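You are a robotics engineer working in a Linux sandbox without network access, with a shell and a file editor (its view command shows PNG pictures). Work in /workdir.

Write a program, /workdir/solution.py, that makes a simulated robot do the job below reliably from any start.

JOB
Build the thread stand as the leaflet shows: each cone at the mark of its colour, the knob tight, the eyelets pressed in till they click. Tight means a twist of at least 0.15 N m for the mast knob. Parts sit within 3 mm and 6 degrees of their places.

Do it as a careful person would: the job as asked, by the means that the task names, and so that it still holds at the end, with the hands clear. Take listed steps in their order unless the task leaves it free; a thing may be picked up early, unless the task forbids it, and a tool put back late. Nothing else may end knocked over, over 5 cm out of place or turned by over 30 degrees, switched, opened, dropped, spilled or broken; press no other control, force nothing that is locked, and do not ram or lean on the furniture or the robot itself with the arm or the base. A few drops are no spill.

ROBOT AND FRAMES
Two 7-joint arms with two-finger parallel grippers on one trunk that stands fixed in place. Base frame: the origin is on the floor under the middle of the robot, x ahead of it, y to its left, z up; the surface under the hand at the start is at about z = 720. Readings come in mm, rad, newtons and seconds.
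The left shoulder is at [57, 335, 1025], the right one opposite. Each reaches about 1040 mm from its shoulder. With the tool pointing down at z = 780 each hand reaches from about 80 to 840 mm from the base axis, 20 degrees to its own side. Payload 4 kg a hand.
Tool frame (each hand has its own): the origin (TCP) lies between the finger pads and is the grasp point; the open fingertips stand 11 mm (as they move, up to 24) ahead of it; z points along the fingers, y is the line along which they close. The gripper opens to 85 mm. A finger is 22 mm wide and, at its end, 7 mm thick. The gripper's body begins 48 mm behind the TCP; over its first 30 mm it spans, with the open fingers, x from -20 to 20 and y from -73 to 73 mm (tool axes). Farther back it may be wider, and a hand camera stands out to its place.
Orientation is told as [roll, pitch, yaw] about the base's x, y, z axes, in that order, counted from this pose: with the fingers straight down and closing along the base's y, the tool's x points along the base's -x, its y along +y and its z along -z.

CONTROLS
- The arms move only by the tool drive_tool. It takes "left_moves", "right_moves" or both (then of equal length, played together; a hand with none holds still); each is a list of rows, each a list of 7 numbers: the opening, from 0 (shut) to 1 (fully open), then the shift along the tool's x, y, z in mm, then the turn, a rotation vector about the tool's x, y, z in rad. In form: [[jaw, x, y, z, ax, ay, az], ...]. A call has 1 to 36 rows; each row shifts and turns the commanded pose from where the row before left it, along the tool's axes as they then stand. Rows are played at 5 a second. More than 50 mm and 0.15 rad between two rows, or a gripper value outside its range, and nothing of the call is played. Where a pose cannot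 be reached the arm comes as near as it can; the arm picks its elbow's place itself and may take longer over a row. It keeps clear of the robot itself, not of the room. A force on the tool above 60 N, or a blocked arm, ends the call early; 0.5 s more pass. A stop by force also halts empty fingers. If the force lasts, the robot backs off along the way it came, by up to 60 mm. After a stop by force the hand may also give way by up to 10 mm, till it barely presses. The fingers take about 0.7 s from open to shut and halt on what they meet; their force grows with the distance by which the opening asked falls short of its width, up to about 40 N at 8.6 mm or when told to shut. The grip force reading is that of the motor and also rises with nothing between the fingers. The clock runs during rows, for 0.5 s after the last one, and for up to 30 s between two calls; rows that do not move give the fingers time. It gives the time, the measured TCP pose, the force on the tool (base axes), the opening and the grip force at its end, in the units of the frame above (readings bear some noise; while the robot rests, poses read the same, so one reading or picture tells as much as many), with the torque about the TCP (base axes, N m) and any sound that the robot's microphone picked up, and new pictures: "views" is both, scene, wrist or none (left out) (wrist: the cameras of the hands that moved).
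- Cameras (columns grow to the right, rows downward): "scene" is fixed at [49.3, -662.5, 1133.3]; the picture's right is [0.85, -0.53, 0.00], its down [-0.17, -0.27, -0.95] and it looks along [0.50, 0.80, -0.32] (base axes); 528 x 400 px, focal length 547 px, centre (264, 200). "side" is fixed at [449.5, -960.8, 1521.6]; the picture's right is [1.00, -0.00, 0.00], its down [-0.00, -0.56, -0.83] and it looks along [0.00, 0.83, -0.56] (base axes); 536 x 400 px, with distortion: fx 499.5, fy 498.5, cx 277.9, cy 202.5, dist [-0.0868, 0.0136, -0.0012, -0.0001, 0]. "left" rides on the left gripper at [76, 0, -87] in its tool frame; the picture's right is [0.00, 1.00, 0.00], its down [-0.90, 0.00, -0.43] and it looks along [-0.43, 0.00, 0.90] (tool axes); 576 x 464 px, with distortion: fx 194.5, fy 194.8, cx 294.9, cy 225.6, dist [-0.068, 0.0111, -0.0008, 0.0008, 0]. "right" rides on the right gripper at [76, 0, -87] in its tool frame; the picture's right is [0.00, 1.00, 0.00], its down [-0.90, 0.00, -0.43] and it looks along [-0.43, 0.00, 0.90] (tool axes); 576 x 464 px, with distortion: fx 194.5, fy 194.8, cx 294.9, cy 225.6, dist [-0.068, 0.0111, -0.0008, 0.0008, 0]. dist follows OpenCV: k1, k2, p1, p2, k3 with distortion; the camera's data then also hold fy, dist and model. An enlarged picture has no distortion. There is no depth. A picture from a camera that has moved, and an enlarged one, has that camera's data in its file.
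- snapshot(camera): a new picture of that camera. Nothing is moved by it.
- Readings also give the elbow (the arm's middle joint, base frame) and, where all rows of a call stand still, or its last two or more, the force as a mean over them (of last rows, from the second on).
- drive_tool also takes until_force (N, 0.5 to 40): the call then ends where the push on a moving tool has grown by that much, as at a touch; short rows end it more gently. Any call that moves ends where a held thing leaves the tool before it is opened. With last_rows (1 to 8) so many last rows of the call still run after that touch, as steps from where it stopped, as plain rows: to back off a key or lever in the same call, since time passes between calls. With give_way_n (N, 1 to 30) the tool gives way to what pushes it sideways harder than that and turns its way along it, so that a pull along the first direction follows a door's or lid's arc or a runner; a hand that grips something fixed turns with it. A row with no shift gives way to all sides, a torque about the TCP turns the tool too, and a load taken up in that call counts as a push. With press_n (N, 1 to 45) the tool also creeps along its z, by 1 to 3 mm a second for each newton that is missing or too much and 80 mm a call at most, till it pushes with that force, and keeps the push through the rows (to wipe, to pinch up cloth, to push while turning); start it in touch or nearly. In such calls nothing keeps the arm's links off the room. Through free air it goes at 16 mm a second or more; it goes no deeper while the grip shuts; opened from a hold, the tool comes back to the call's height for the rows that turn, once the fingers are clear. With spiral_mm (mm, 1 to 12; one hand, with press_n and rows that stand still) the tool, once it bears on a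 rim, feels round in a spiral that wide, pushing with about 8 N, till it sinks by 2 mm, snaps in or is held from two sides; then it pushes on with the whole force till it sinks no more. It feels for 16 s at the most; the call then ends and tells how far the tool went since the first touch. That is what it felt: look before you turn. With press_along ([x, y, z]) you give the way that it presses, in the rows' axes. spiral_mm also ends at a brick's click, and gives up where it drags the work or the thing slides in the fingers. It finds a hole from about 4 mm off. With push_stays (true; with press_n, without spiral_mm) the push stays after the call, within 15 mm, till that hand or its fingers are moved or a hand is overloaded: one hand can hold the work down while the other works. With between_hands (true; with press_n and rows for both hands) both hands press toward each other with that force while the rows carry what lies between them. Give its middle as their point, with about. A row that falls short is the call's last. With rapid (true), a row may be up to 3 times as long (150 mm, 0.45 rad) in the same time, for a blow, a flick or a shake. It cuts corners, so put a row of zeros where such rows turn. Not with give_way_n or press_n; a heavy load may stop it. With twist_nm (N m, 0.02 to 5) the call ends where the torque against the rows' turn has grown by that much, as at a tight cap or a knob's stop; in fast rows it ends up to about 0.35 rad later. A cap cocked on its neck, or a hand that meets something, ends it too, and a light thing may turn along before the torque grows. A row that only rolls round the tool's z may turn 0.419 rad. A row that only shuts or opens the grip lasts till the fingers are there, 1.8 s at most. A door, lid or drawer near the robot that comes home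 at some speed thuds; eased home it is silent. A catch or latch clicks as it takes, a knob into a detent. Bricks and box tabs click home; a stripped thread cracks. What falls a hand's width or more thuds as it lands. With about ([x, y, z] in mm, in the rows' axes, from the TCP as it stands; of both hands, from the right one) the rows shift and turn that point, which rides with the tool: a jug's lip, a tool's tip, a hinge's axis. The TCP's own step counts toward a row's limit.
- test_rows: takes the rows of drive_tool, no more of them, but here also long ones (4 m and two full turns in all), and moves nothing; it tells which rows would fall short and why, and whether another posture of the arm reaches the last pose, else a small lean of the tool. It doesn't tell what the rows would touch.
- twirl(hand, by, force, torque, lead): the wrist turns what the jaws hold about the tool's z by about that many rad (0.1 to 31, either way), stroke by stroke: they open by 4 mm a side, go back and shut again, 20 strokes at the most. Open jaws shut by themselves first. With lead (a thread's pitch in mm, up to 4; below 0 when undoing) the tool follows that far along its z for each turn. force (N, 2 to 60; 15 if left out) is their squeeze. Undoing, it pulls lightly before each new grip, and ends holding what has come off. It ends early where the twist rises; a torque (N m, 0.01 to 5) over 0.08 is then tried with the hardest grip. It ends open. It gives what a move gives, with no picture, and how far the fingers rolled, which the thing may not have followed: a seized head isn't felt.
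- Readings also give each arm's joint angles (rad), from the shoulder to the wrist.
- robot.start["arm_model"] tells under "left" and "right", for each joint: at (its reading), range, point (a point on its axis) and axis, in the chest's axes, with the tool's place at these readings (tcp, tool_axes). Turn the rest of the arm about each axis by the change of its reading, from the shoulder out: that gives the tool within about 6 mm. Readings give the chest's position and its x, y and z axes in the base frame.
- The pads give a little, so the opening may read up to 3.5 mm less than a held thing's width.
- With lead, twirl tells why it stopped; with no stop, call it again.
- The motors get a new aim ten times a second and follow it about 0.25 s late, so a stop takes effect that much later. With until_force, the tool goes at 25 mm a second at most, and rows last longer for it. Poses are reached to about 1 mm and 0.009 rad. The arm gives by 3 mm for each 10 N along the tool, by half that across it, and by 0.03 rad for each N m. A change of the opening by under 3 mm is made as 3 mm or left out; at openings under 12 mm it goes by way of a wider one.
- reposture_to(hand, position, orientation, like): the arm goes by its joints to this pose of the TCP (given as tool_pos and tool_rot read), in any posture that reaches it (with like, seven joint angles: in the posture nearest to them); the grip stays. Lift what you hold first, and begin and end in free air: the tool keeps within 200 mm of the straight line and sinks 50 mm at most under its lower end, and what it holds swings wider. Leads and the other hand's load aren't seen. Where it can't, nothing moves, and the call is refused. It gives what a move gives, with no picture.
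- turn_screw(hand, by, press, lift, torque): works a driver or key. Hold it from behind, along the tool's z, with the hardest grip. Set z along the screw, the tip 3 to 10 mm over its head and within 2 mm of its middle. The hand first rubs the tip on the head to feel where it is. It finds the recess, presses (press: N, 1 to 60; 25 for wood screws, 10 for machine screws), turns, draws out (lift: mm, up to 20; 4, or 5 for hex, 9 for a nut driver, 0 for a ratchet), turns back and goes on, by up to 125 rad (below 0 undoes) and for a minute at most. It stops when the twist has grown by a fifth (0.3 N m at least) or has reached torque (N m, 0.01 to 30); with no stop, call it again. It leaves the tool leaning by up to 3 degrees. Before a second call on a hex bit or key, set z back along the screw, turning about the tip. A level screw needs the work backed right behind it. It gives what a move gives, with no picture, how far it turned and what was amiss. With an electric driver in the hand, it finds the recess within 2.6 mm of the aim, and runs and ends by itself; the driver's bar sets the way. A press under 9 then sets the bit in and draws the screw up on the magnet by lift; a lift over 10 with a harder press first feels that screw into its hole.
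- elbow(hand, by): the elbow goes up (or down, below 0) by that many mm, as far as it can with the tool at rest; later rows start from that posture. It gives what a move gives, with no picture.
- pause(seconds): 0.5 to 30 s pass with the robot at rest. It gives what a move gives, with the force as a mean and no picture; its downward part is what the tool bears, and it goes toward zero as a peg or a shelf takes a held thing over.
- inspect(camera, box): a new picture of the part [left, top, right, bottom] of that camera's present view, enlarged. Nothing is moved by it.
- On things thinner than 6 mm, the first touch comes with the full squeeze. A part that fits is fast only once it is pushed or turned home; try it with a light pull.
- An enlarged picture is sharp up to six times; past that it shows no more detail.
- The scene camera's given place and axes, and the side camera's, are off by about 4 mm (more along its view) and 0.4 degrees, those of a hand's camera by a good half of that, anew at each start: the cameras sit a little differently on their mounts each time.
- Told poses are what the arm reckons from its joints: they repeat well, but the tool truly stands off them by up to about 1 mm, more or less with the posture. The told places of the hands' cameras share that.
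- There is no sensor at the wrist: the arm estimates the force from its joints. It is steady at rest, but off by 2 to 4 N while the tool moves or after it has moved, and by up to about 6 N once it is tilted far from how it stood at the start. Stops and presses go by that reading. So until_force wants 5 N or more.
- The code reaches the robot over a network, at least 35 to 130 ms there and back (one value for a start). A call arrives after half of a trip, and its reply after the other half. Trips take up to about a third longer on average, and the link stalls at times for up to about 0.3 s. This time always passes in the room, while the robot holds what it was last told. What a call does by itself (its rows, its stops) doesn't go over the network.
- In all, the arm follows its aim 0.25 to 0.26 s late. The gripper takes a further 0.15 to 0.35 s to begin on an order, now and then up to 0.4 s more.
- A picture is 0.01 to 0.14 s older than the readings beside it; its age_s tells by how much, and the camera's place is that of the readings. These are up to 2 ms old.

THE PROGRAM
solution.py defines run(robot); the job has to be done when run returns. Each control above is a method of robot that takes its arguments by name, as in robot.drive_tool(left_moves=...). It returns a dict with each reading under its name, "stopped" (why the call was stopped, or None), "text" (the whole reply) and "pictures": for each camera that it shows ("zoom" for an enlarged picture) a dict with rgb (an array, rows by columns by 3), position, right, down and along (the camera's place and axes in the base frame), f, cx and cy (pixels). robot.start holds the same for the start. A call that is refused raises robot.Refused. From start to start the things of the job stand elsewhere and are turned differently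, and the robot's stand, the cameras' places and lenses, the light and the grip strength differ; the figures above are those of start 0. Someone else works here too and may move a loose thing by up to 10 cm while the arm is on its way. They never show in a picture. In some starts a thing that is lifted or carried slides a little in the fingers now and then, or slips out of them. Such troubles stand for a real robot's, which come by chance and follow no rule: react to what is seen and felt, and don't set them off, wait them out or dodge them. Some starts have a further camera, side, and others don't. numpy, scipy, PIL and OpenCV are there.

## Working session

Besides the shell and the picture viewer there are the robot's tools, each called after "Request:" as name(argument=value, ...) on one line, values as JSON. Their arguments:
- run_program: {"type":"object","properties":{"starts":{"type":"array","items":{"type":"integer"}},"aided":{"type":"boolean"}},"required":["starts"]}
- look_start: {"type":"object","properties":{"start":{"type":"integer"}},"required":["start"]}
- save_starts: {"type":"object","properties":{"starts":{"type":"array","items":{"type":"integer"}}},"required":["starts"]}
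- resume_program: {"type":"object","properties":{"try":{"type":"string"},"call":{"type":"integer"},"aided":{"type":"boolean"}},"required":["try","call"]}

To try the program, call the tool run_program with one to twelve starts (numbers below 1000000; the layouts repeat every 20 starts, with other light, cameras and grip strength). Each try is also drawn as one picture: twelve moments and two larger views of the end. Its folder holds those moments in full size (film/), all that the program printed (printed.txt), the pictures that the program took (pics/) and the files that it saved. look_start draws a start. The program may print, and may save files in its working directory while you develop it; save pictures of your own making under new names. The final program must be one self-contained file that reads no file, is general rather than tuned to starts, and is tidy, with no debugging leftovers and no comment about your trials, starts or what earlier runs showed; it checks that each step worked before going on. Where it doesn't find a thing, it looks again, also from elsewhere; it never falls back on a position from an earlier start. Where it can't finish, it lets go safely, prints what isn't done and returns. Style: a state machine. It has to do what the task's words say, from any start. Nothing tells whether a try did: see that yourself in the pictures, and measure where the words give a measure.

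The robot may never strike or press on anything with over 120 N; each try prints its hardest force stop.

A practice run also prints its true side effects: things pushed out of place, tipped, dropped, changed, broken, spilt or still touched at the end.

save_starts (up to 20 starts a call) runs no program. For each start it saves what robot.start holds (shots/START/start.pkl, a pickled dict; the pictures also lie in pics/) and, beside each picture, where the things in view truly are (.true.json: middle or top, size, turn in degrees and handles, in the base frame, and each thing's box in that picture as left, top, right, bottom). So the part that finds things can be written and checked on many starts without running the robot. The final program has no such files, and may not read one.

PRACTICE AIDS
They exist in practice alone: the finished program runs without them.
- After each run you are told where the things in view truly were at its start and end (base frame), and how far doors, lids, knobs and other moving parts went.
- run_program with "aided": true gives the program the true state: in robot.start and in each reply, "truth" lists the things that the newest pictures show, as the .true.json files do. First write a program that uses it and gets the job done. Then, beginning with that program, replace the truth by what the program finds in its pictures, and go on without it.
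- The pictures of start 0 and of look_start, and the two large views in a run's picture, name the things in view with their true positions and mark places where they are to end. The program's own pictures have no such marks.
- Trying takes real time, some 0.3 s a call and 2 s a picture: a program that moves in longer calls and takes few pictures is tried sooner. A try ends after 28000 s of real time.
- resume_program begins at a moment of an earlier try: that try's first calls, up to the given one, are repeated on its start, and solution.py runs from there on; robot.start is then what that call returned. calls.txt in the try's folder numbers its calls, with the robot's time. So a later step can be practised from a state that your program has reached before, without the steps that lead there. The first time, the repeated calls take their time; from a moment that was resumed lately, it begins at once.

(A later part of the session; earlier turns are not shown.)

```bash
cd /workdir/dev; cat p8_job.py
```

```text
# ---------------------------------------------------------------- the job

SEEN = 0.55
PLACE_TOLERANCE = 3.0
KNOB_TWIST = 0.3
EYELET_PUSHES = (24.0, 30.0, 36.0)
MOST_TROUBLES, MOST_DETOURS = 8, 8


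class Step:
    """One part of the leaflet: its kind, the step whose part it goes on, and its seat on that part.

    entry is the height over the seat at which it first meets its host, and gap how much
    higher it is held to be lined up. thing is the part once it is there, and detours are the
    places on the table where it was put on its way.
    """

    def __init__(self, kind, host, seat, entry, gap=15.0):
        self.kind, self.host, self.seat, self.entry, self.gap = kind, host, seat, entry, gap
        self.thing, self.done = None, False
        self.troubles, self.detours, self.sought = 0, [], []

    @property
    def target(self):
        return self.host.thing.pose @ self.seat

    def may_detour(self, thing):
        return thing is not self.thing and len(self.detours) < MOST_DETOURS

    def is_new(self, place):
        return all(np.linalg.norm((place - earlier)[:2]) > 45 for earlier in self.detours)


def leaflet_steps(base, colours, guide_arm):
    footing = Step(base.kind, None, Pose(), 0)
    footing.thing = base
    on_pad = PLATE + PAD_HEIGHT
    steps = [Step(PAD, footing, Pose((0, y, PLATE)), SPINDLE_TOP - PLATE) for y in ROWS]
    steps += [Step(kind, footing, Pose((0, y, on_pad)), SPINDLE_TOP - on_pad)
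              for kind, y in zip([HOLDER] * 3 + [CONES[colour] for colour in colours], ROWS * 2)]
    lower = Step(LOWER_MAST, footing, Pose((SOCKET_X, 0, PLATE)), SOCKET_TOP - PLATE, 25)
    coupler = Step(COUPLER, lower, Pose((0, 0, 89.5)), 30.5, 35)
    upper = Step(UPPER_MAST, coupler, Pose((0, 0, 34.3)), 29.7)
    arm = Step(guide_arm, upper, Pose((0, 0, 110)), 31.5, 12)
    # Until the knob is tight, the guide arm sags on the mast.
    knob = Step(KNOB, arm, Pose((0.3, 0, 20), turn((0, deg(1.5), 0))), 11.5, 12)
    return steps + [lower, coupler, upper, arm, knob] + [Step(EYELET, arm, Pose((-SOCKET_X, y, 0.8)), 9.2) for y in ROWS]


class Screwing:
    """The hand on the knob: its angle about the screw, between first and last, and the knob's height."""

    def __init__(self, move):
        hand = self.hand = move.hand
        self.seat = hand.pose @ hand.seen.inverse() @ move.target
        self.grasp, self.regrasp = hand.hold.inverse(), move.grasp
        self.angle = self.middle = (move.target.inverse() @ hand.held).yaw
        self.height = min(move.height, THREAD_START)
        self.first, self.last = self.limit(0.05), self.limit(-0.05)
        if self.first - self.last < 0.6:
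            raise Trouble("there is no room to turn the knob")

    def tool(self, angle):
        return self.seat @ Pose.upright(UP * max(self.height, 0), angle) @ self.grasp

    def limit(self, step):
        arm, angle = self.hand.arm, self.angle
        while True:
            tool = self.tool(angle + step)
            if arm.slack(tool) < -2 or np.sign(step) * arm.side * (arm.winding(tool) - np.pi) > deg(160):
                return angle
            angle += step

    def swing_to(self, end):
        """Opens the fingers and turns them round the knob."""
        self.hand.open_to(KNOB.width + 15)
        self.grasp = self.regrasp
        angles = np.linspace(self.angle, end, int(abs(end - self.angle) / 0.4) + 2)
        self.hand.go([self.tool(angle) for angle in angles])
        self.angle = end

    def make_room(self):
        """At the end of a stroke, opens the fingers, turns back and grips again."""
        if self.height < -2.5 * THREAD_PITCH:
            raise Trouble("the knob does not get tight")
        if self.angle - self.last < 0.07:
            self.swing_to(self.first)
            self.hand.open_to(KNOB.width - 12)
            if not -5 < self.hand.opening - KNOB.width < 4:
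                raise Trouble("the knob is not in the fingers")

    def turn_to(self, end, step, **options):
        """Turns clockwise and follows the thread down; gives the reason if it was stopped."""
        start, height, poses = self.angle, self.height, []
        for angle in np.linspace(start, end, int((start - end) / step) + 2)[1:]:
            self.height = height - (start - angle) * THREAD_PITCH / (2 * np.pi)
            poses.append(self.tool(angle))
        stopped = self.hand.follow(poses, **options)
        reached = (self.seat.inverse() @ self.hand.aim @ self.grasp.inverse()).yaw
        self.angle = (start + end) / 2 + wrap(reached - (start + end) / 2)
        self.height = height - (start - self.angle) * THREAD_PITCH / (2 * np.pi)
        return stopped


class Job:
    """The state machine. Each state is a method that does its piece of work and gives the next state."""

    def __init__(self, robot):
        readings = dict(robot.start)
        self.robot = robot
        self.hands = [Hand(robot, name, readings) for name in SIDE]
        self.scene = Scene()
        self.uncalibrated, self.overview = list(self.hands), []
        self.colours, self.steps = THREADS, []
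        self.step = self.move = self.screwing = self.missing = None
        self.troubles, self.reviews = 0, 0
        # Why the job was given up, and the states that then end it, each taking over if the one before fails.
        self.verdict, self.ways_out = None, [self.recover, self.abandon, self.report]

    @property
    def enough(self):
        """The share of a part's outline that has to show; less is asked after each trouble."""
        return SEEN - 0.02 * self.step.troubles

    def run(self):
        state = self.wake
        while state:
            try:
                state = state()
            except (Trouble, self.robot.Refused) as trouble:
                state = self.after_trouble(trouble)

    def after_trouble(self, trouble):
        tally = self.step or self
        tally.troubles += 1
        if isinstance(trouble, Dropped):
            self.move.thing.land(self.move.hand.held)
        elif self.move:
            self.move.hand.balks.append(self.move.hand.pose)
        if not self.verdict and tally.troubles <= MOST_TROUBLES:
            return self.recover
        self.verdict = self.verdict or str(trouble)
        return self.ways_out.pop(0)

    # -- getting to know the table

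    def wake(self):
        for hand in self.hands:
            here = hand.pose.p
            hand.follow([Pose.tool((*here[:2], max(here[2], 1040)), 0), Pose.tool(hand.rest.p, 0)])
            hand.unwind(hand.rest)
        return self.find_base

    def find_base(self):
        scene, views = self.scene, []
        scene.things.clear()
        for x, y in ((450, 60), (560, 120), (380, -60)):
            for hand in self.uncalibrated or self.hands:
                self.travel(hand, hand.camera_over(vec(x, hand.side * y), 1030, hand.side * deg(80)))
                views.append(hand.look())
                chart = Chart(views, (250, -350), (850, 350))
                for colours in itertools.permutations(THREADS):
                    kind = base_kind(colours)
                    for merit, pose in scene.spot(chart, kind, turns_of(kind, 0, deg(42)), tries=1):
                        if merit > FOUND:
                            self.colours, scene.base = colours, scene.add(kind, pose)
                            return self.calibrate if self.uncalibrated else self.survey
        raise Trouble("the base was not found")

    def calibrate(self):
        """Finds how one hand's camera truly sits, from four views of the base."""
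        hand, base, views, mounts = self.uncalibrated[0], self.scene.base, [], []
        for yaw, height in ((110, 980), (200, 880), (110, 850), (20, 880)):
            self.travel(hand, hand.arm.within_reach(Pose.tool(base.pose((-35, 0, height - TABLE)), hand.side * deg(yaw))))
            views.append(hand.look(base.points))
            mounts.append((hand.pose.inverse() @ views[-1].told).p)
            if refit(views[-1:], base.kind, base.pose, on_table(base.kind, base.pose), 12, [])[1] < 0.3:
                raise Trouble("the base is not where it was")
        hand.lens.mount.p = (mounts[1] + mounts[3]) / 2
        pose, support = fit(views, base.kind.model, base.pose, on_table(base.kind, base.pose), 8.0, lens=hand.lens)
        if support < 0.55:
            hand.lens.error = Pose()
            raise Trouble("the views of the base do not agree")
        base.pose = pose
        self.uncalibrated.remove(hand)
        self.overview += self.look_round(hand)
        return self.calibrate if self.uncalibrated else self.survey

    def survey(self):
        """Finds the table's edges, the leaflet, the rack and the loose parts."""
        scene = self.scene
        views, self.overview = self.overview or [v for hand in self.hands for v in self.look_round(hand)], []
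        chart = self.table_chart(views)
        scene.room = Thing(ROOM, likeliest(chart.guesses(ROOM, turns_of(ROOM, 0, deg(6), deg(1)), 1), ROOM))
        scene.add(LEAFLET, likeliest(chart.guesses(LEAFLET, turns_of(LEAFLET, 0, deg(9), deg(1.5)), 1), LEAFLET))
        scene.rack = scene.add(RACK, likeliest(scene.spot(chart, rack_with(RACK_PLACES), turns_of(RACK), tries=4), RACK))
        for kind, place in RACK_PLACES:
            scene.add(kind, scene.rack.pose @ Pose(place), scene.rack)
        guide_arm = guide_arm_kind(self.colours)
        wanted = [guide_arm, *CONES.values(), PAD, PAD, PAD, HOLDER, HOLDER, HOLDER, KNOB, COUPLER]
        for again in (False, True):
            if again and wanted:
                chart = self.table_chart([v for hand in self.hands for v in self.look_round(hand, 50.0)])
            for kind in dict.fromkeys(wanted):
                for merit, pose in scene.spot(chart, kind, turns_of(kind), tries=wanted.count(kind) + 3):
                    if merit > FOUND and kind in wanted and scene.has_room(kind, pose, scene.solids()):
                        scene.add(kind, pose)
                        wanted.remove(kind)
        if wanted:
            raise Trouble(f"the {wanted[0].name} was not found")
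        self.set_bounds()
        self.steps = leaflet_steps(scene.base, self.colours, guide_arm)
        return self.choose

    def set_bounds(self):
        """The stretch of the table over which the parts lie is taken to bear nothing else."""
        across = np.concatenate([thing.points[:, 1] for thing in self.scene.things])
        for user in (self.scene, *self.hands):
            user.bounds = (across.min() - 20, across.max() + 20)

    # -- fetching one part

    def choose(self):
        """Plans the next part's way. Parts of one shape belong to one step of the leaflet and go on in any order."""
        if self.missing:
            return self.search
        waiting = [step for step in self.steps if not step.done]
        if not waiting:
            return self.review
        waiting = [step for step in waiting if step.kind.is_shaped_like(waiting[0].kind)]
        planners = (self.plan_to_seat, self.plan_to_table, self.plan_to_pinch, self.plan_to_drag)
        for planner, step in itertools.product(planners, waiting):
            cost, move, start = min((planner(step, thing) for thing in self.parts_for(step)), key=lambda plan: plan[0])
            if move:
                self.step, self.move, move.thing.pose = step, move, start
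                move.swings = step.kind.period > np.pi or start.tilt > deg(25)
                return self.approach
        step, parts = waiting[0], self.parts_for(waiting[0])
        self.step, self.move, self.missing = step, None, parts[step.troubles % len(parts)]
        raise Trouble(f"the {step.kind.name} cannot be reached")

    def parts_for(self, step):
        placed = [other.thing for other in self.steps]
        return [step.thing] if step.thing else [t for t in self.scene.things if t.kind is step.kind and t not in placed]

    def plan_to_seat(self, step, thing):
        """The cost of the easiest move that takes a part to its seat, that move, and the part's pose at its start."""
        kind = thing.kind
        starts = [thing.pose @ same for same in kind.symmetries if (thing.pose @ same).tilt < deg(25)]
        spins = [same for same in kind.symmetries if same.tilt < 1]
        yaws = (0, np.pi) if kind.period > np.pi else (0,)
        grasps = [grasp_from_above(kind, yaw, deg(lean)) for lean in (0, -8, 8, -16, 16, -24, 24) for yaw in yaws]
        if not starts:
            return np.inf, None, None
        ends = [step.target @ spin for spin in spins]
        cost, hand, grasp, i, j = best_grip(self.hands, kind, grasps, starts, ends, step.entry + step.gap,
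                                            self.scene.obstacles(thing), 7 if kind is KNOB else 1)
        if cost == np.inf:
            return cost, None, None
        if step.thing:
            i = int(np.argmin([start.distance(ends[j]) for start in starts]))
        move = Move(hand, thing, spins[j] @ grasp, step.seat, step.host.thing, step.entry, step.gap)
        return cost, move, starts[i] @ spins[j].inverse()

    def plan_to_table(self, step, thing):
        """Like plan_to_seat, for a move to a free place.

        A lying part is stood up or, failing that, laid where it can be stood up from. A standing
        part is put where both hands reach it.
        """
        kind, pose, best = thing.kind, thing.pose, (np.inf, None, None)
        if not step.may_detour(thing):
            return best
        if not kind.period and 0.1 < pose.tilt < 3:
            pose = pose @ Pose.upright((0, 0, 0), np.arctan2(pose.R[2, 1], pose.R[2, 0]))
        starts = [pose @ same for same in kind.symmetries if abs((pose @ same).R[2, 1]) < 0.25]
        stands = any(start.tilt < deg(25) for start in starts)
        places = self.scene.free_places(thing, thing.middle * (1, 0, 1) if stands else thing.middle)
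        solids, sides = self.scene.obstacles(thing), {round(start.R[2, 0], 1): start for start in starts}.values()
        for rest in kind.rests[:1] if stands else sorted(kind.rests, key=lambda rest: rest.tilt):
            extra = (4 + len(step.detours)) * np.degrees(rest.tilt)
            ends = self.scene.layings(thing, rest, places) if extra < best[0] else []
            if stands or rest.tilt > 0.1:
                ends = [end for end in ends if step.is_new(end(kind.middle))
                        and sum(can_take(hand, kind, rest, end, solids) for hand in self.hands) > stands]
            for side in (side for side in sides if ends and rest.tilt < side.tilt + 0.5):
                alike = [start for start in starts if np.linalg.norm(start.R[2] - side.R[2]) < 0.15]
                grasps = grasps_between(kind, side, rest)
                cost, hand, grasp, i, j = best_grip(self.hands, kind, grasps, alike, ends, 15.0, solids)
                if cost + extra < best[0]:
                    height = fall(kind, rest, grasp)
                    move = Move(hand, thing, grasp, ends[j].raised(height), rest=rest.raised(height))
                    best = (cost + extra, move, alike[i])
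< truncated lines 296-510 >
...:
            short = force - hand.force @ axis
            if short < 1.5:
                return
            depth += np.clip(0.55 * short, 2, 12)
            if hand.follow([rest.moved(-axis * depth)], 3.0):
                return
            hand.pause()

    def is_fast(self):
        """Tries the held part with a light pull: whether the guide arm comes along."""
        move, hand, arm = self.move, self.move.hand, self.move.host
        hand.pause()
        self.sight(hand, arm)
        rest, before, seat = hand.aim, hand.seen, move.target.p
        fast = bool(hand.shift(move.axis * 6, 1.5, until_force=9))
        if not fast:
            view = hand.look(arm.points, 12)
            move.thing.pose = hand.held
            ways = leeway((0, 0, 0), (0.02, 0.02, 0.02), lever=arm.pose.p - seat)
            stayed, came = (fit([view], arm.kind.model, pose, ways, 3.0, self.scene.solids(arm))[1]
                            for pose in (arm.pose, hand.seen @ before.inverse() @ arm.pose))
            fast = came > stayed
        hand.follow([rest], 2.0)
        return fast

    def let_go(self):
        move, hand = self.move, self.move.hand
        thing, kind = move.thing, move.thing.kind
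        if not move.host:
            thing.land(Pose(hand.held.p, move.target.R))
            self.step.detours.append(thing.middle)
            self.missing = thing if move.rough else self.missing
        hand.open_to(move.span + FINGER_ROOM)
        hand.rise(max(clear_rise(kind, thing.pose, hand.aim), move.entry if kind.period > np.pi else 0) + 17)
        if move.host:
            return self.check
        # A steep lean may leave the arm in a posture that does not reach the stand.
        self.withdraw(hand)
        return self.finish if self.verdict else self.choose

    def check(self):
        """Looks whether the part stays at its place with the hand off it."""
        step, self.step.thing = self.step, None
        if not self.seated(self.move.hand, self.move.thing):
            raise Trouble(f"the {step.kind.name} is not at its place")
        step.done = True
        for hand in self.hands:
            hand.balks.clear()
        return self.choose

    def seated(self, hand, thing):
        """Looks whether a part is at the present step's place, and notes it there if so."""
        step, kind, base = self.step, thing.kind, self.scene.base
        host = step.host.thing
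        if kind in (KNOB, EYELET):
            self.sight(hand, host)
        place = base.pose @ SAGGING_ARM if host.kind is UPPER_MAST else step.target
        sway = 0.5 if host is base else 3.0
        view = hand.look(place(kind.corners), 14)
        ways = leeway((sway, sway, 2), (0.01 * sway, 0.01 * sway, 0.02 if kind.period else 0))
        for height in (0, THREAD_START) if kind is KNOB else (0,):
            pose, support = refit([view], kind, place.raised(height), ways, 4 * sway, self.scene.solids(thing))
            high = pose.p[2] - place.p[2]
            if support >= self.enough and abs(high - height) <= PLACE_TOLERANCE:
                thing.put(pose.raised(0 if kind is KNOB else -high), host)
                step.thing = thing
                return True
        return False

    # -- when something is amiss

    def recover(self):
        """Gets the hands empty and clear."""
        for hand in self.hands:
            hand.aim = hand.pose
            if hand.load and not any(hand.load is step.thing for step in self.steps):
                return self.set_down
            if hand.pose.distance(hand.rest) > 15:
                self.withdraw(hand)
        if self.verdict:
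            return self.report
        if not self.steps:
            return self.find_base
        self.missing = self.missing or (self.move and self.move.thing)
        return self.choose

    def withdraw(self, hand):
        """Takes a hand to its rest; by its joints, from high up, if it cannot get there in straight lines."""
        near = [self.move.thing] if self.move else []
        hand.open_to(max([hand.opening] + [thing.kind.width for thing in near]) + FINGER_ROOM)
        hand.rise(50.0)
        try:
            hand.go(route(hand, hand.rest, self.scene.obstacles(*near)))
        except Trouble:
            hand.rise(hand.rest.p[2] + 60 - hand.aim.p[2])
        hand.unwind(hand.rest)

    def set_down(self):
        """Plans to put the held part on a free place of the table."""
        move, scene = self.move, self.scene
        hand, thing, solids = move.hand, move.thing, scene.obstacles(move.thing)
        hand.rise(min(SPINDLE_TOP, max(move.entry + move.gap - move.height, 0)))
        thing.put(hand.held)
        places = [place for place in scene.free_places(thing, thing.middle)
                  if np.linalg.norm((place - move.target.p)[:2]) > 60]
        ends = scene.layings(thing, move.rest, places)
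        costs = [strain(hand, end @ move.grasp, 40.0, move.span + FINGER_ROOM, solids) for end in ends]
        if min(costs, default=np.inf) == np.inf:
            return self.abandon
        move.seat, move.host, move.entry, move.gap, move.misses = ends[int(np.argmin(costs))], None, 0.0, 25.0, 0
        return self.carry

    def abandon(self):
        """The last resort: lowers a held part where it is till it touches, and lets go."""
        for hand in self.hands:
            if hand.load:
                thing, hand.aim = hand.load, hand.pose
                hand.shift(UP * (TABLE - 2 - hand.held(thing.kind.corners)[:, 2].min()), 5.0, until_force=7)
                thing.put(hand.held)
                hand.open_to(hand.opening + FINGER_ROOM)
                hand.rise(thing.kind.height + 20)
        return self.recover

    def search(self):
        """Looks for a part at its seat, then round the place where it was last known, and then all over the table."""
        thing, step = self.missing, self.step
        place = vec(*thing.middle[:2], TABLE)
        if thing is step.thing:
            step.thing, step.done = None, False
        if thing.kind is step.kind and np.linalg.norm((step.target.p - place)[:2]) < 80:
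            hand = self.nearest_hand(place)
            if self.hover(hand, step.target.p, step.target.p[2] + thing.kind.height + 45) and self.seated(hand, thing):
                step.done, self.missing = thing.kind not in (KNOB, EYELET), None
                return self.choose
        views = self.look_near(place)
        if not self.find(thing, Chart(views, place - 200, place + 200, self.scene.solids(thing))):
            views += [view for hand in self.hands for view in self.look_round(hand, 15.0 * (step.troubles % 4))]
            # A part that is not needed yet is sought again when its turn comes.
            if not self.find(thing, self.table_chart(views, self.scene.solids(thing))) and thing.kind is step.kind:
                raise Trouble(f"the {thing.kind.name} was not found")
        self.missing = None
        return self.choose

    def find(self, thing, chart):
        """Looks closely at the places where a chart may show a part; tells whether it is at one of them."""
        scene, kind = self.scene, thing.kind
        there = [anchor for anchor in (scene.base, scene.rack) if scene.follow_up(chart, anchor)]
        if thing is scene.base:
            return thing in there
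        guesses, reach = self.guesses(thing, chart), np.linalg.norm(kind.corners - kind.middle, axis=1).max() + 15
        best = (0.0, None, None)
        for _ in range(4):
            if guesses and best[0] < 0.72:
                guess = guesses[0]
                views = self.look_near(guess.middle, drum((reach, -20), (reach, 20)) + guess.middle)
                best = max(best, scene.identify(views, thing, guess), key=lambda entry: entry[0])
                guesses = [other for other in guesses if np.linalg.norm((other.middle - guess.middle)[:2]) > 20]
        if best[0] >= SEEN:
            thing.put(*best[1:])
        return best[0] >= SEEN

    def guesses(self, thing, chart):
        """Where a chart may show a part, the likeliest first: in the rack, on a spindle, or anywhere."""
        scene, kind = self.scene, thing.kind
        taken = [other.seat.p for other in scene.things if other.host is scene.rack and other is not thing]
        seats = [(scene.rack.pose @ Pose(place), scene.rack) for other, place in RACK_PLACES
                 if other is kind and all(np.linalg.norm(p - place) > 15 for p in taken)]
        seats += [(step.target, scene.base) for step in self.steps
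                  if step.kind.is_shaped_like(kind) and step.host.thing is scene.base and not step.thing]
        found = [(fit(chart.views, kind.model, seat, on_table(kind, seat, 1.0), 4.0, scene.solids(thing))[1], seat, host)
                 for seat, host in seats]
        for level, poses in itertools.product((0, PLATE, RACK_TOP), lies_of(kind)):
            poses = [pose.raised(level) for pose in poses]
            found += [(merit, pose, None) for merit, pose in scene.spot(chart, kind, poses, thing, tries=3)]
        found.sort(key=lambda entry: np.linalg.norm(entry[1].p - thing.pose.p) / 2000 - entry[0])
        return [Thing(kind, pose, host) for merit, pose, host in found if merit > 0.3]

    # -- the end

    def review(self):
        """Looks over the finished stand."""
        scene = self.scene
        self.reviews += 1
        views = self.look_near(scene.base.pose((-40, 0, 0)), np.vstack([step.thing.points for step in self.steps]))
        for step in self.steps if self.reviews < 3 else []:
            thing, solids = step.thing, scene.solids(step.thing)
            if max(shown(view, thing.kind, thing.pose, solids) for view in views) > 0.5:
                pose, support = refit(views, thing.kind, thing.pose, leeway((3, 3, 1), (0.03, 0.03, 0.03)), 12, solids)
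                if support < 0.3:
                    self.step, self.missing = step, thing
                    return self.search
                thing.pose = pose
        return self.finish

    def finish(self):
        for hand in self.hands:
            self.travel(hand, hand.rest)
        return self.report

    def report(self):
        undone = [step.kind.name for step in self.steps if not step.done] if self.steps else ["all parts"]
        if undone:
            print(f"Not finished, because {self.verdict}. Not in place: {', '.join(undone)}.")
        else:
            print("The thread stand is built.")

    # -- looking

    def nearest_hand(self, place):
        return min(self.hands, key=lambda hand: np.linalg.norm(hand.arm.shoulder - place))

    def hover(self, hand, place, height):
        """Brings the camera over a place, or as near to that as is clear; False if it cannot."""
        solids, body = self.scene.obstacles(), hand_shape(round(hand.opening))[1]
        for rise, yaw in itertools.product((0, 40, 80), (90, 40, 140)):
            tool = hand.camera_over(place, height + rise, hand.side * deg(yaw))
            if strain(hand, tool, 0, hand.opening, []) < np.inf and gap(solids, tool(body), CLEARANCE) >= CLEARANCE:
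                self.travel(hand, tool)
                return True
        return False

    def look_round(self, hand, aside=0.0):
        """Whole views of one hand's side of the table."""
        return [hand.look() for x, y in ((-170, 40), (-170, 260), (60, 260))
                if self.hover(hand, self.scene.base.pose.p + vec(x + aside, hand.side * (y + aside)), 960)]

    def look_near(self, place, points=None):
        """Enlarged views of the table round a place."""
        hand, middle = self.nearest_hand(place), self.scene.base.pose.p
        points = circle(160, 0, count=8) + place if points is None else points
        # The hand stays over the part of the table that was surveyed.
        place = np.clip(place, middle - (250, 290, 0), middle + (120, 290, 0))
        return [hand.look(points) for x, y in ((10, 60), (-90, 10), (-10, -70))
                if self.hover(hand, place + vec(x, hand.side * y), 960)]

    def table_chart(self, views, known=None):
        middle = self.scene.base.pose.p
        return Chart(views, middle - (380, 480, 0), middle + (380, 480, 0), known)

    def sight(self, hand, host):
        """Looks where the base, or a part of the swaying mast, is now; False if it is not there."""
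        kind = host.kind
        if hand.load:
            hand.load.pose = hand.held
        if host is self.scene.base:
            points, ways = block(118, 200, PLATE, SPINDLE_TOP, 10), on_table(kind, host.pose, 2.0)
        else:
            points = np.maximum(kind.corners, (-np.inf, -np.inf, kind.height - 60))
            lever = host.pose.p - self.scene.base.pose((SOCKET_X, 0, 80))
            ways = np.vstack([leeway((0, 0, 0), (0.02, 0.02, 0), lever=lever), leeway((1, 1, 0), (0.015, 0.015, 0.03))])
        view, solids = hand.look(host.pose(points), 12), self.scene.solids(host)
        if shown(view, kind, host.pose, solids) < 0.08:
            return True
        pose, support = refit([view], kind, host.pose, ways, 12, solids)
        if support >= self.enough:
            host.pose = pose
        return support >= self.enough

    def check_hold(self):
        """Looks how the part has shifted in the fingers: it may slide down, and swing if it hangs to one side."""
        move, hand, kind = self.move, self.move.hand, self.move.thing.kind
        view, shaded = hand.look(hand.held(kind.corners), 12), kind.without(("white", "grey"))
        closing, pivot = view.tool.R[:, 1], view.tool((0, 0, 15))
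        axes = np.column_stack([np.cross(closing, UP), closing, UP])

        def fitted(part):
            ways = leeway((0.3 * move.swings, 0.5, 3), (0.008, 0.04 * move.swings, 0.008), axes, part.p - pivot)
            return fit([view], shaded, part, ways, 4.0)

        part, support = fitted(hand.held)
        if support < 0.65:
            guesses = [(Pose(pivot, turn(closing * deg(swing))) @ hand.held.moved(-pivot)).raised(-slide)
                       for slide in range(0, 21, 2) for swing in (range(-30, 31, 4) if move.swings else [0])]
            guess = max(guesses, key=lambda pose: slide_to_match([view], shaded, pose, 0.3)[0])
            shifted, better = fitted(guess)
            if better > support + 0.15:
                part, support = shifted, better
        if support >= 0.3:
            hand.hold = view.tool.inverse() @ part
        elif move.host:
            raise Trouble(f"the {kind.name} is askew in the fingers")

    # -- moving

    def travel(self, hand, goal):
        for other in self.hands:
            if other is not hand and other.aim.distance(other.rest) > 15:
                other.go(route(other, other.rest, self.scene.obstacles()))
        hand.go(route(hand, goal, self.scene.obstacles(hand.load)))


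def likeliest(found, kind):
    if not found:
        raise Trouble(f"the {kind.name} was not found")
    return found[0][1]


def run(robot):
    Job(robot).run()
```

```bash
cd /workdir/dev; sed -n 294,512p p8_job.py
```

```text
                    move = Move(hand, thing, grasp, ends[j].raised(height), rest=rest.raised(height))
                    best = (cost + extra, move, alike[i])
        return best

    def plan_to_pinch(self, step, thing):
        """Like plan_to_seat, for lifting a part out of a tight place in whatever way the fingers get round it."""
        best, skin, solids = (np.inf, None, None), thing.pose(thing.kind.skin), self.scene.obstacles()
        rest = thing.pose.moved(-vec(*thing.middle[:2], skin[:, 2].min()))
        for level in holds_on(thing) if step.may_detour(thing) else []:
            x, y, z = level.inverse()(skin).T
            y, z = y[np.abs(x) < 14], z[np.abs(x) < 14]
            for hand, lean, depth in itertools.product(self.hands, LEANS, (0.9, 0.55) if np.ptp(y) < 62 else ()):
                tips = level @ Pose((0, (y.min() + y.max()) / 2, z.min() + min(depth * np.ptp(z), 40)))
                tool = leaning(tips, lean, np.ptp(y))
                cost = strain(hand, tool, 60.0, np.ptp(y) + FINGER_ROOM, solids) + 3 * np.ptp(y) - 400 * depth
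                if cost < best[0]:
                    move = Move(hand, thing, thing.pose.inverse() @ tool, thing.pose, rest=rest, span=np.ptp(y))
                    best = (cost, move, thing.pose)
        return best

    def plan_to_drag(self, step, thing):
        """Like plan_to_seat, for drawing a part that cannot roll into the open with the shut fingertips."""
        best, skin, solids = (np.inf, None, None), thing.pose(thing.kind.skin), self.scene.obstacles(thing)
        if thing.host or not thing.kind.period or not step.may_detour(thing):
            return best
        way = self.scene.way_out(thing)
        for level, hand, lean in itertools.product(holds_on(thing), self.hands, LEANS):
            top = skin[np.linalg.norm((skin - level.p)[:, :2], axis=1) < 14, 2].max()
            tool, worst = leaning(level.raised(top - level.p[2]) @ Pose((-8 * np.sign(lean), 0, 0)), lean, 0), 0.0
            # The hand may get only a part of the way; the next drag goes on from there.
            for k, shift in enumerate(way):
                worst = max(worst, strain(hand, tool.moved(shift), 40.0, 0, solids))
                if worst - 15 * len(way) >= best[0]:
                    break
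                if k > 1 and worst - 15 * k < best[0]:
                    move = Move(hand, thing, thing.pose.inverse() @ tool, thing.pose.moved(shift), span=0, way=way[:k + 1])
                    best = (worst - 15 * k, move, thing.pose)
        return best

    def approach(self):
        move, scene = self.move, self.scene
        hand, thing, kind = move.hand, move.thing, move.thing.kind
        tool = thing.pose @ move.grasp
        rise = min(clear_rise(kind, thing.pose, tool) + 17, hand.arm.headroom(tool))
        hand.open_to(move.span + FINGER_ROOM if move.span else 0)
        self.travel(hand, tool.raised(rise))
        view = hand.look(thing.points, 14)
        ways, solids = on_table(kind, thing.pose), scene.solids(thing)
        pose, support = refit([view], kind, thing.pose, ways, 12, solids)
        if support < self.enough:
            pose, support = fit([view], kind.without(DULL), thing.pose, ways, 4.0, solids)
        if support < self.enough:
            raise Trouble(f"the {kind.name} is not where it was")
        shift, thing.pose = np.linalg.norm(pose.p - thing.pose.p), pose
        self.missing = self.moved_neighbour(hand.look(), thing)
        return self.choose if self.missing or shift > 6 else self.grip if move.span else self.drag

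    def moved_neighbour(self, view, thing):
        """A loose part near another that the view does not show at its place, and that was not yet sought."""
        for other in self.scene.things:
            loose = other.host is None and other.kind.width and other not in [thing, *self.step.sought]
            if loose and view.scale(other.pose.p) > 0.6 and np.linalg.norm(other.pose.p - thing.pose.p) < 220:
                solids, ways = self.scene.solids(other), on_table(other.kind, other.pose, 2.0)
                if shown(view, other.kind, other.pose, solids) > 0.7:
                    if fit([view], other.kind.model, other.pose, ways, 4.0, solids)[1] < 0.3:
                        self.step.sought.append(other)
                        return other
        return None

    def drag(self):
        move, hand = self.move, self.move.hand
        tool = move.thing.pose @ move.grasp
        way = [tool.raised(hand.seen.p[2] - tool.p[2]), tool.raised(-5)]
        hand.follow([pose @ hand.bias.inverse() for pose in way], 2.5, until_force=7)
        hand.shift(UP * -2)
        hand.follow([hand.aim.moved(shift) for shift in move.way], 4.0, until_force=25)
        hand.rise(40.0)
        self.step.detours.append(move.thing.middle)
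        self.missing = move.thing
        return self.choose

    def grip(self):
        move = self.move
        hand, thing, kind = move.hand, move.thing, move.thing.kind
        tool = thing.pose @ move.grasp
        way = [tool.raised(hand.seen.p[2] - tool.p[2]), tool.raised(3)]
        if hand.follow([pose @ hand.bias.inverse() for pose in way], 5.0, until_force=7):
            raise Trouble(f"the hand met something over the {kind.name}")
        hand.settle(tool, within=0.8)
        hand.open_to(0 if move.rough else kind.width - 12)
        hand.pause()
        if not (6 if move.rough else kind.width - 5) < hand.opening < move.span + 4:
            raise Trouble(f"the {kind.name} is not in the fingers")
        # The fingers centre and square the part; along them it stays where it was.
        off = hand.seen.inverse() @ thing.pose @ move.grasp
        hand.hold = Pose(off.p * (1, 0, 1), turn(turn_vector(off.R) * (0, 1, 0))) @ move.grasp.inverse()
        hand.load, hand.span = thing, hand.opening
        if thing is self.step.thing:
            return self.fasten
        thing.put(hand.held)
        hand.rise(SPINDLE_TOP)
        return self.set_down if move.rough else self.carry

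    def carry(self):
        move, hand = self.move, self.move.hand
        goal = move.over(move.entry + move.gap)
        if move.host and move.host.kind is UPPER_MAST:
            # From straight above, the guide arm would hide the mast.
            goal = goal.moved(vec(0, 40 * hand.side))
        self.travel(hand, goal)
        return self.line_up

    def line_up(self):
        move, hand = self.move, self.move.hand
        for _ in range(3):
            self.check_hold()
            if move.host and not self.sight(hand, move.host):
                return self.follow_base
            goal = move.over(move.entry + move.gap)
            if hand.seen.distance(goal) < 6:
                break
            hand.settle(goal, hand.hold.p, 2.0)
        return self.insert

    def follow_base(self):
        """The part's host is not where it was: looks whether the base has been moved."""
        base, before = self.scene.base, self.scene.base.pose
        if self.scene.follow_up(self.table_chart([self.move.hand.look()]), base) and base.pose.distance(before) > 10:
            return self.carry
        self.missing = base
        raise Trouble(f"the {self.move.host.kind.name} is not where it was")

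    def insert(self):
        move, hand, kind = self.move, self.move.hand, self.move.thing.kind
        if not hand.follow([move.over(move.entry + 3) @ hand.bias.inverse()], 5.0, until_force=7):
            hand.settle(move.over(move.entry + 3), hand.hold.p, 0.4 if move.host else 1.5)
        if not move.host:
            hand.shift(UP * (-2 - move.height), 1.5, until_force=7)
            return self.let_go
        return self.lower

    def lower(self):
        """Slides the part down to its seat; where it catches on the way, it is wiggled free."""
        move, hand, kind = self.move, self.move.hand, self.move.thing.kind
        # A pad is let go just over the plate, where the palm is still clear of the spindle.
        top, end = move.height, {PAD: 1.5, KNOB: THREAD_START - 2, EYELET: 0.5}.get(kind, -3.0)
        depths = [*np.arange(1.0, min(top - end, 9)), top - end]
        hand.follow([hand.aim.moved(-move.axis * depth) for depth in depths], 2.5, until_force=7)
        self.step.thing = move.thing
        hand.pause()
        if kind is EYELET:
            self.sight(hand, move.host)
        if move.height < max(end, 0) + 3 or (kind is KNOB and self.is_fast()):
            move.thing.put(hand.held, move.host)
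            return self.fasten
        if top - move.height < 1.5:
            return self.try_again
        pressed = hand.aim.moved(-move.axis * 1.5)
        hand.follow([pressed.moved(aside) for aside in circle(1.0, 0, count=8)] + [pressed])
        hand.pause()
        hand.aim = hand.pose
        return self.lower

    def try_again(self):
        """The part stands on a rim: it is lifted and lined up anew."""
        move, self.step.thing = self.move, None
        move.hand.shift(move.axis * (move.entry + move.gap - move.height), 8.0)
        if move.misses + 1 == len(RETRIES):
            raise Trouble(f"the {move.thing.kind.name} does not go in")
        move.misses += 1
        return self.line_up

    def fasten(self):
        if self.step.kind is KNOB:
            self.screwing = Screwing(self.move)
            return self.run_down
        return self.press if self.step.kind is EYELET else self.let_go

    def run_down(self):
        """Turns the knob by one stroke of the wrist, or till it meets the guide arm."""
        screwing = self.screwing
        screwing.make_room()
        if screwing.turn_to(screwing.last, 0.4 if screwing.height > 1.6 * THREAD_PITCH else 0.11, twist_nm=0.25):
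            return self.tighten
        return self.run_down

    def tighten(self):
        """Turns the knob on in small steps till the twist on the resting hand is enough."""
        screwing, move, twists = self.screwing, self.move, []
        while len(twists) < (15 if screwing.height < THREAD_PITCH else 4) or np.mean(twists[-4:]) > 0.15:
            move.hand.pause()
            twists.append(move.hand.torque @ move.axis)
            if len(twists) >= 3 and min(twists[-3:]) >= KNOB_TWIST:
                move.thing.put(move.target, move.host)
                screwing.swing_to(screwing.middle)
                return self.let_go
            if twists[-1] < KNOB_TWIST:
                screwing.make_room()
                screwing.turn_to(screwing.angle - 0.06, 0.1)
        return self.run_down

    def press(self):
        """Presses the eyelet home, harder each time till it is fast."""
        move, hand = self.move, self.move.hand
        rest = hand.aim.moved(-move.axis * max(move.height, 0))
        for force in EYELET_PUSHES:
            self.push(rest, force)
            hand.follow([rest], 5.0)
            if self.is_fast():
                move.thing.put(move.target, move.host)
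                return self.let_go
        raise Trouble("the eyelet does not go home")

    def push(self, rest, force):
        """Goes down from a pose, as the mast and the arm give, till the held part bears a force."""
        hand, axis, depth = self.move.hand, self.move.axis, 0.0
        for _ in range(9):
            short = force - hand.force @ axis
            if short < 1.5:
```

```bash
cd /workdir/dev; cat p6_scene.py p5_chart.py
```

```text
class Thing:
    """A thing of some kind, where it was last seen. It moves with the thing that it sits on."""

    def __init__(self, kind, pose, host=None):
        self.kind, self.host = kind, host
        self.pose = pose

    @property
    def pose(self):
        return self.host.pose @ self.seat if self.host else self.seat

    @pose.setter
    def pose(self, pose):
        self.seat = self.host.pose.inverse() @ pose if self.host else pose

    @property
    def points(self):
        return self.pose(self.kind.corners)

    @property
    def middle(self):
        return self.pose(self.kind.middle)

    def put(self, pose, host=None):
        self.host = host
        self.pose = pose

    def land(self, pose):
        """Notes it on the table, right under a pose."""
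        self.put(pose.raised(TABLE - pose(self.kind.corners)[:, 2].min()))

    def rides_on(self, other):
        return self.host is not None and (self.host is other or self.host.rides_on(other))

    def solids(self):
        return solids_of(self.kind.model, self.pose)


class Scene:
    """Everything that is known to stand on the table."""

    def __init__(self):
        self.things = []
        self.base = self.rack = self.room = self.bounds = None

    def add(self, kind, pose, host=None):
        self.things.append(Thing(kind, pose, host))
        return self.things[-1]

    def solids(self, *without):
        return [solid for thing in self.things if thing not in without for solid in thing.solids()]

    def obstacles(self, *without):
        return self.solids(*without) + (self.room.solids() if self.room else [])

    def has_room(self, kind, pose, others):
        """Whether a thing could be there: on the table or on another thing, and not inside one."""
        points = pose(kind.skin)
        if self.room and abs(self.room.pose.inverse()(points.mean(0))[0]) > TABLE_DEPTH / 2 - 5:
            return False
        low = points[points[:, 2] < points[:, 2].min() + 8]
        borne = low[:, 2].min() < TABLE + 3 or gap(others, low - UP * 4, 1.0) < 0
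        return borne and gap(others, points, 1.0) > -5 and gap(others, low.mean(0, keepdims=True), 2.0) > 1

    def spot(self, chart, kind, poses, *without, tries=10):
        """Where the chart's pictures show things of a kind: merits and poses, the best first."""
        found, others = [], self.solids(*without)
        for score, guess in chart.guesses(kind, poses, 200):
            if len(found) < tries and self.has_room(kind, guess, others):
                views = [view for view in chart.views if view.scale(guess.p) > 0.3]
                pose, support = match(views, kind, guess, 6 + kind.height / 8, others)
                found.append((float(np.sqrt(score * support)), pose))
        return sorted(found, key=lambda entry: -entry[0])

    def identify(self, views, thing, guess):
        """How close views show a part that rests somehow near a guess: the support for it, its pose and its host."""
        kind, solids = thing.kind, self.solids(thing)
        place, levels = guess.middle, {TABLE, round(guess.points[:, 2].min())}

        def likeliest(model, poses):
            trials = [slide_to_match(views, model, pose, 10 + kind.height / 6, solids) for pose in poses]
            return [pose for score, pose in sorted(trials, key=lambda trial: -trial[0])[:4]]

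        def lying(model):
            poses = [pose.moved(vec(*(place - pose(kind.middle))[:2], level))
                     for level in levels for poses in lies_of(kind) for pose in poses]
            return [fit(views, model, pose, on_table(kind, pose), 6.0, solids)
                    for pose in [guess.pose, *likeliest(model, poses)]]

        def propped(model):
            poses = [tipped(kind, pose, deg(angle)) for pose, _ in flat for angle in (-30, -15, 0, 15, 30)]
            for pose in likeliest(model, poses):
                for reach in (12.0, 6.0):
                    ways = leeway((4, 4, 8), (0.15, 0.15, 0.15), lever=pose.p - pose(kind.middle))
                    pose, support = fit(views, model, pose, ways, reach, solids)
                yield pose, support

        def attempts():
            yield flat, 0.0
            yield propped(kind.model), 0.08
            yield lying(kind.without(DULL)), 0.12

        flat, found = lying(kind.model), [(0.0, guess.pose, None)]
        for fits, doubt in attempts():
            for pose, support in fits:
                if guess.host and pose.tilt < 0.1 and np.linalg.norm(pose.p - guess.pose.p) < 4:
                    found.append((support - doubt + 0.08, pose, guess.host))
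                elif self.has_room(kind, pose, solids):
                    found.append((support - doubt, pose, None))
            if max(entry[0] for entry in found) >= 0.7:
                break
        return max(found, key=lambda entry: entry[0] + 0.05 * (entry[1].tilt < 0.1))

    def follow_up(self, chart, anchor):
        """Finds the base or the rack in a chart, with what it carries; tells whether it is there."""
        riders = [thing for thing in self.things if thing.rides_on(anchor)]
        kind = rack_with([(t.kind, t.seat.p) for t in riders]) if anchor is self.rack else anchor.kind
        hiding = self.solids(anchor, *riders) if anchor is self.rack else self.solids(anchor)
        if fit(chart.views, kind.model, anchor.pose, on_table(kind, anchor.pose, 1.0), 3.0, hiding)[1] > 0.5:
            return True
        found = [entry for pose in turns_of(kind, anchor.pose.yaw, deg(32), deg(8)) if probes(kind, pose)
                 for entry in self.spot(chart, kind, [pose], anchor, *riders, tries=1)]
        merit, pose = max(found, key=lambda entry: entry[0], default=(0, None))
        if merit > FOUND:
            anchor.pose = pose
        return merit > FOUND

    def room_round(self, thing):
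        """A function that tells how far places are, seen from above, from all other things."""
        taken = KDTree(np.vstack([other.pose(other.kind.skin)[:, :2] for other in self.things if other is not thing]))
        return lambda places: taken.query(places[..., :2])[0]

    def way_out(self, thing):
        """The shifts, one after the other, by which a part can slide into the open; none if there is no way."""
        skin, room = thing.pose(thing.kind.skin), self.room_round(thing)
        others = [solid for solid in self.solids(thing) if solid.high[2] > skin[:, 2].min() + 4]
        least, queue, reached = gap(others, skin, 2.0) - 1, [(0.0, [(0, 0)])], set()
        while queue:
            cost, cells = heapq.heappop(queue)
            shift = vec(*cells[-1])
            if cells[-1] in reached or np.linalg.norm(shift) > 300 or gap(others, skin + shift, 2.0) < least:
                continue
            reached.add(cells[-1])
            free = room(skin + shift).min()
            if free > 40 and len(cells) > 4 and self.has_room(thing.kind, thing.pose.moved(shift), others):
                return [vec(*cell) for cell in cells]
            for x, y in itertools.product((-8, 0, 8), repeat=2):
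                heapq.heappush(queue, (cost + np.hypot(x, y) * (1 + 20 / (free + 3)), [*cells, (shift[0] + x, shift[1] + y)]))
        return []

    def free_places(self, thing, near):
        """Places on the table with room for a part and the hand round it; the roomy ones near a point first."""
        grid = np.array([vec(x, y, TABLE) for x in np.arange(-TABLE_DEPTH / 2 + 60, TABLE_DEPTH / 2 - 60, 20)
                         for y in np.arange(self.bounds[0] + 50, self.bounds[1] - 50, 20)]) + vec(self.room.pose.p[0], 0)
        room = self.room_round(thing)(grid) - np.linalg.norm(thing.kind.corners[:, :2], axis=1).max()
        places = []
        for i in np.argsort(np.linalg.norm(grid - near, axis=1) / 10 - np.minimum(room, 90)):
            if room[i] > 20 and all(np.linalg.norm(grid[i] - place) > 70 for place in places):
                places.append(grid[i])
        return places[:10]

    def layings(self, thing, rest, places):
        """The poses in which a part, resting in a certain way, fits on some places."""
        others, poses = self.solids(thing), []
        for place, yaw in itertools.product(places, np.arange(0, 6.2, deg(30))):
            pose = Pose.upright(place, yaw) @ rest
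            if gap(others, pose(thing.kind.corners), 15.0) >= 15:
                poses.append(pose)
        return poses


def match(views, kind, guess, radius, solids, ways=None):
    """Fits a thing whose place is known within a radius, and its turn roughly."""
    yaws = (-8, -4, 0, 4, 8)
    if abs(guess.R[2, 2]) > 0.95:
        yaws = {0: [0], np.pi / 2: range(-30, 46, 15)}.get(kind.period, yaws)
    trials = [slide_to_match(views, kind.model, guess.nudged(np.r_[0, 0, 0, UP * deg(yaw)]), radius, solids)
              for yaw in yaws]
    best = max(trials, key=lambda trial: trial[0])[1]
    return fit(views, kind.model, best, on_table(kind, best) if ways is None else ways, 4.0, solids)


def refit(views, kind, pose, ways, radius, solids):
    """Fits a thing where it should be; if the pictures do not bear that out, within a radius."""
    found = fit(views, kind.model, pose, ways, 4.0, solids)
    if found[1] < 0.7:
        found = max(found, match(views, kind, pose, radius, solids, ways), key=lambda entry: entry[1])
    return found


def shown(view, kind, pose, solids):
    """The share of a thing's outline that a view should show."""
    return Edges(view, kind.model, pose, solids).share


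def gap(solids, points, limit):
    low, high = points.min(0) - limit, points.max(0) + limit
    return min([limit] + [s.gap(points, limit) for s in solids if np.all(s.low < high) and np.all(s.high > low)])


# ---------------------------------------------------------------- finding things

COLOURS = ("metal", "grey", "dark", "white", "red", "yellow", "blue", "green", "wood")
CELL = 3.0
BORDER = 150
FOUND = 0.55


def colour_masks(view):
    """For each of COLOURS, the pixels that have it, judged against the wood of the table."""
    level = np.log(cv2.GaussianBlur(view.rgb, (0, 0), 0.7) + 8)
    red, warm, light = level[..., 0] - level[..., 1], level[..., 1] - level[..., 2], level.mean(-1)
    wood = (red > 0.04) & (red < 0.36) & (warm > 0.16) & (warm < 0.5)
    if wood.sum() < 500:
        return [np.zeros_like(wood)] * len(COLOURS)
    red, warm = red - np.median(red[wood]), warm - np.median(warm[wood])
    weights = wood.astype(np.float32) + 1e-3
    light = light - cv2.GaussianBlur(light * weights, (0, 0), 14) / cv2.GaussianBlur(weights, (0, 0), 14)
    plain = (warm < -0.15) & (warm > -0.56) & (red > -0.42) & (red < 0.0)
    return (plain & (light > -0.75), plain & (light > -0.75) & (light < 0.2), (plain & (light < -0.35)) | (light < -0.9),
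            plain & (light > 0.02), (red > 0.35) & (warm < 0), (warm > 0.4) & (np.abs(red) < 0.2),
            (red < -0.36) & (warm < -0.56), (red < -0.5) & (warm > -0.3),
            (np.abs(red) < 0.2) & (warm > -0.15) & (warm < 0.3))


def silhouette(view, solids, margin):
    """The pixels that solids cover, and a margin round them."""
    covered = np.zeros(view.rgb.shape[:2], np.uint8)
    for solid in solids:
        cv2.fillConvexPoly(covered, cv2.convexHull(view.project(solid.corners).astype(np.int32)), 1)
    return cv2.dilate(covered, np.ones((2 * margin + 1,) * 2)) > 0


class Chart:
    """What several whole views show over a patch of the table, level by level.

    With the solids of the known things, it also tells where there is something new of any colour.
    """

    def __init__(self, views, low, high, known=None):
        self.views, self.low = views, np.array(low[:2], float)
        axes = [np.arange(a, b, CELL) for a, b in zip(low[:2], high[:2])]
        self.grid = np.stack(np.meshgrid(*axes, [TABLE], indexing="ij"), -1)[:, :, 0]
        self.colours = COLOURS + ("new",) if known else COLOURS
        self.masks, self.levels = [], {}
        for view in views:
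            masks = list(colour_masks(view))
            if known:
                masks.append(~masks[COLOURS.index("wood")] & ~silhouette(view, known, 2))
            free = np.float32(~silhouette(view, view.hand_solids, 3))
            self.masks.append([mask * free for mask in masks] + [free])

    def level(self, height):
        """For each colour, the share of the views that show it at each place at this height."""
        height = 5 * round(height / 5) if height < 50 else 10 * round(height / 10)
        if height not in self.levels:
            points, total = self.grid + UP * height, 0.0
            for view, masks in zip(self.views, self.masks):
                rays = points - view.camera.p
                steep = (np.maximum(-rays[..., 2:], 0) / np.linalg.norm(rays, axis=-1, keepdims=True)) ** 4
                pixels = view.project(points).astype(np.float32)
                total = total + steep * np.dstack([cv2.remap(mask, pixels, None, cv2.INTER_LINEAR) for mask in masks])
            shares = np.moveaxis(total[..., :-1] / (total[..., -1:] + 0.01), -1, 0).astype(np.float32)
            self.levels[height] = {colour: np.pad(share, BORDER, "edge") for colour, share in zip(self.colours, shares)}
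        return self.levels[height]

    def mean(self, colour, points):
        """For each place of a model, the share of its points that have a colour."""
        rows, columns = self.grid.shape[:2]
        cells = np.round(points[:, :2] / CELL).astype(int) + BORDER
        return sum(self.level(z)[colour][i:i + rows, j:j + columns] for (i, j), z in zip(cells, points[:, 2])) / len(points)

    def score(self, kind, pose):
        """For each place, how well a kind that rests there in a pose would stand out."""
        def contrast(colour, inner, outer):
            return self.mean(colour, inner) - 0.8 * self.mean(colour, outer)

        patches = probes(kind, pose)
        score = np.mean([contrast(*patch) for patch in patches], axis=0)
        if "new" in self.colours and kind.width:
            score = np.maximum(score, 0.8 * contrast("new", *patches[0][1:]))
        return score

    def guesses(self, kind, poses, count):
        """The likeliest places for a kind that rests in one of the poses: scores and poses."""
        scores = np.array([self.score(kind, pose) for pose in poses])
        best = ndimage.gaussian_filter(scores.max(0), 0.7)
        peaks = np.argwhere((best == ndimage.maximum_filter(best, 9)) & (best > 0.25))
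        peaks = sorted(peaks, key=lambda cell: -best[tuple(cell)])[:count]
        return [(float(best[i, j]), poses[scores[:, i, j].argmax()].moved(self.grid[i, j])) for i, j in peaks]


def probes(kind, pose):
    """For each coloured piece, points that should have its colour and points that should not."""
    if kind.probes:
        return [(colour, pose(inner), pose(outer)) for colour, inner, outer in kind.probes]
    found, ways = [], circle(1, 0, count=10)
    for piece in kind.model:
        if piece.colour in COLOURS:
            corners = pose(piece.corners)
            middle = corners.mean(0)
            few = corners[np.linspace(0, len(corners) - 1, min(len(corners), 14)).astype(int)] - middle
            inner = middle + np.vstack([few * (0.7 if piece.solid else 0.5), few[::3] * 0.35])
            outer = [corners[(corners @ (ways + UP * rise).T).argmax(0)] + ways * 7 for rise in (-0.5, 0.5)]
            found.append((piece.colour, inner, np.vstack(outer)))
    return found


def turns_of(kind, middle=0.0, span=np.pi, step=deg(6)):
    """Upright poses at the origin that differ for this kind."""
    if not kind.period:
        return [Pose()]
    span = min(span, kind.period / 2)
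    step = step if kind.period > np.pi else deg(15)
    return [Pose.upright((0, 0, 0), middle + yaw) for yaw in np.arange(-span, span - 1e-6, step)]


def lies_of(kind):
    """For each way in which a part can come to rest, the poses at the origin that differ for its kind."""
    lies = [turns_of(kind)]
    for rest in kind.rests[1:]:
        if kind.period > np.pi or rest.R[2, 0] > -1e-3:
            span = 0.1 if rest.tilt > 3.1 and not kind.period else np.pi if kind.reversible else 2 * np.pi
            lies.append([Pose.upright((0, 0, 0), yaw) @ rest for yaw in np.arange(0, span, deg(10))])
    return lies


def tipped(kind, pose, angle):
    """A resting pose with one end propped up."""
    middle, level = pose(kind.middle), pose(kind.corners)[:, 2].min()
    pose = Pose(middle, turn(pose.R[:, 1] * angle)) @ pose.moved(-middle)
    return pose.raised(level - pose(kind.corners)[:, 2].min())


def on_table(kind, pose, size=4.0):
    """The ways in which a thing that rests on a level surface may be off."""
    spins = kind.period or abs(pose.R[2, 2]) < 0.95
    return leeway((size, size, 0), (0, 0, 0.1 if spins else 0), lever=pose.p - pose(kind.middle))
```

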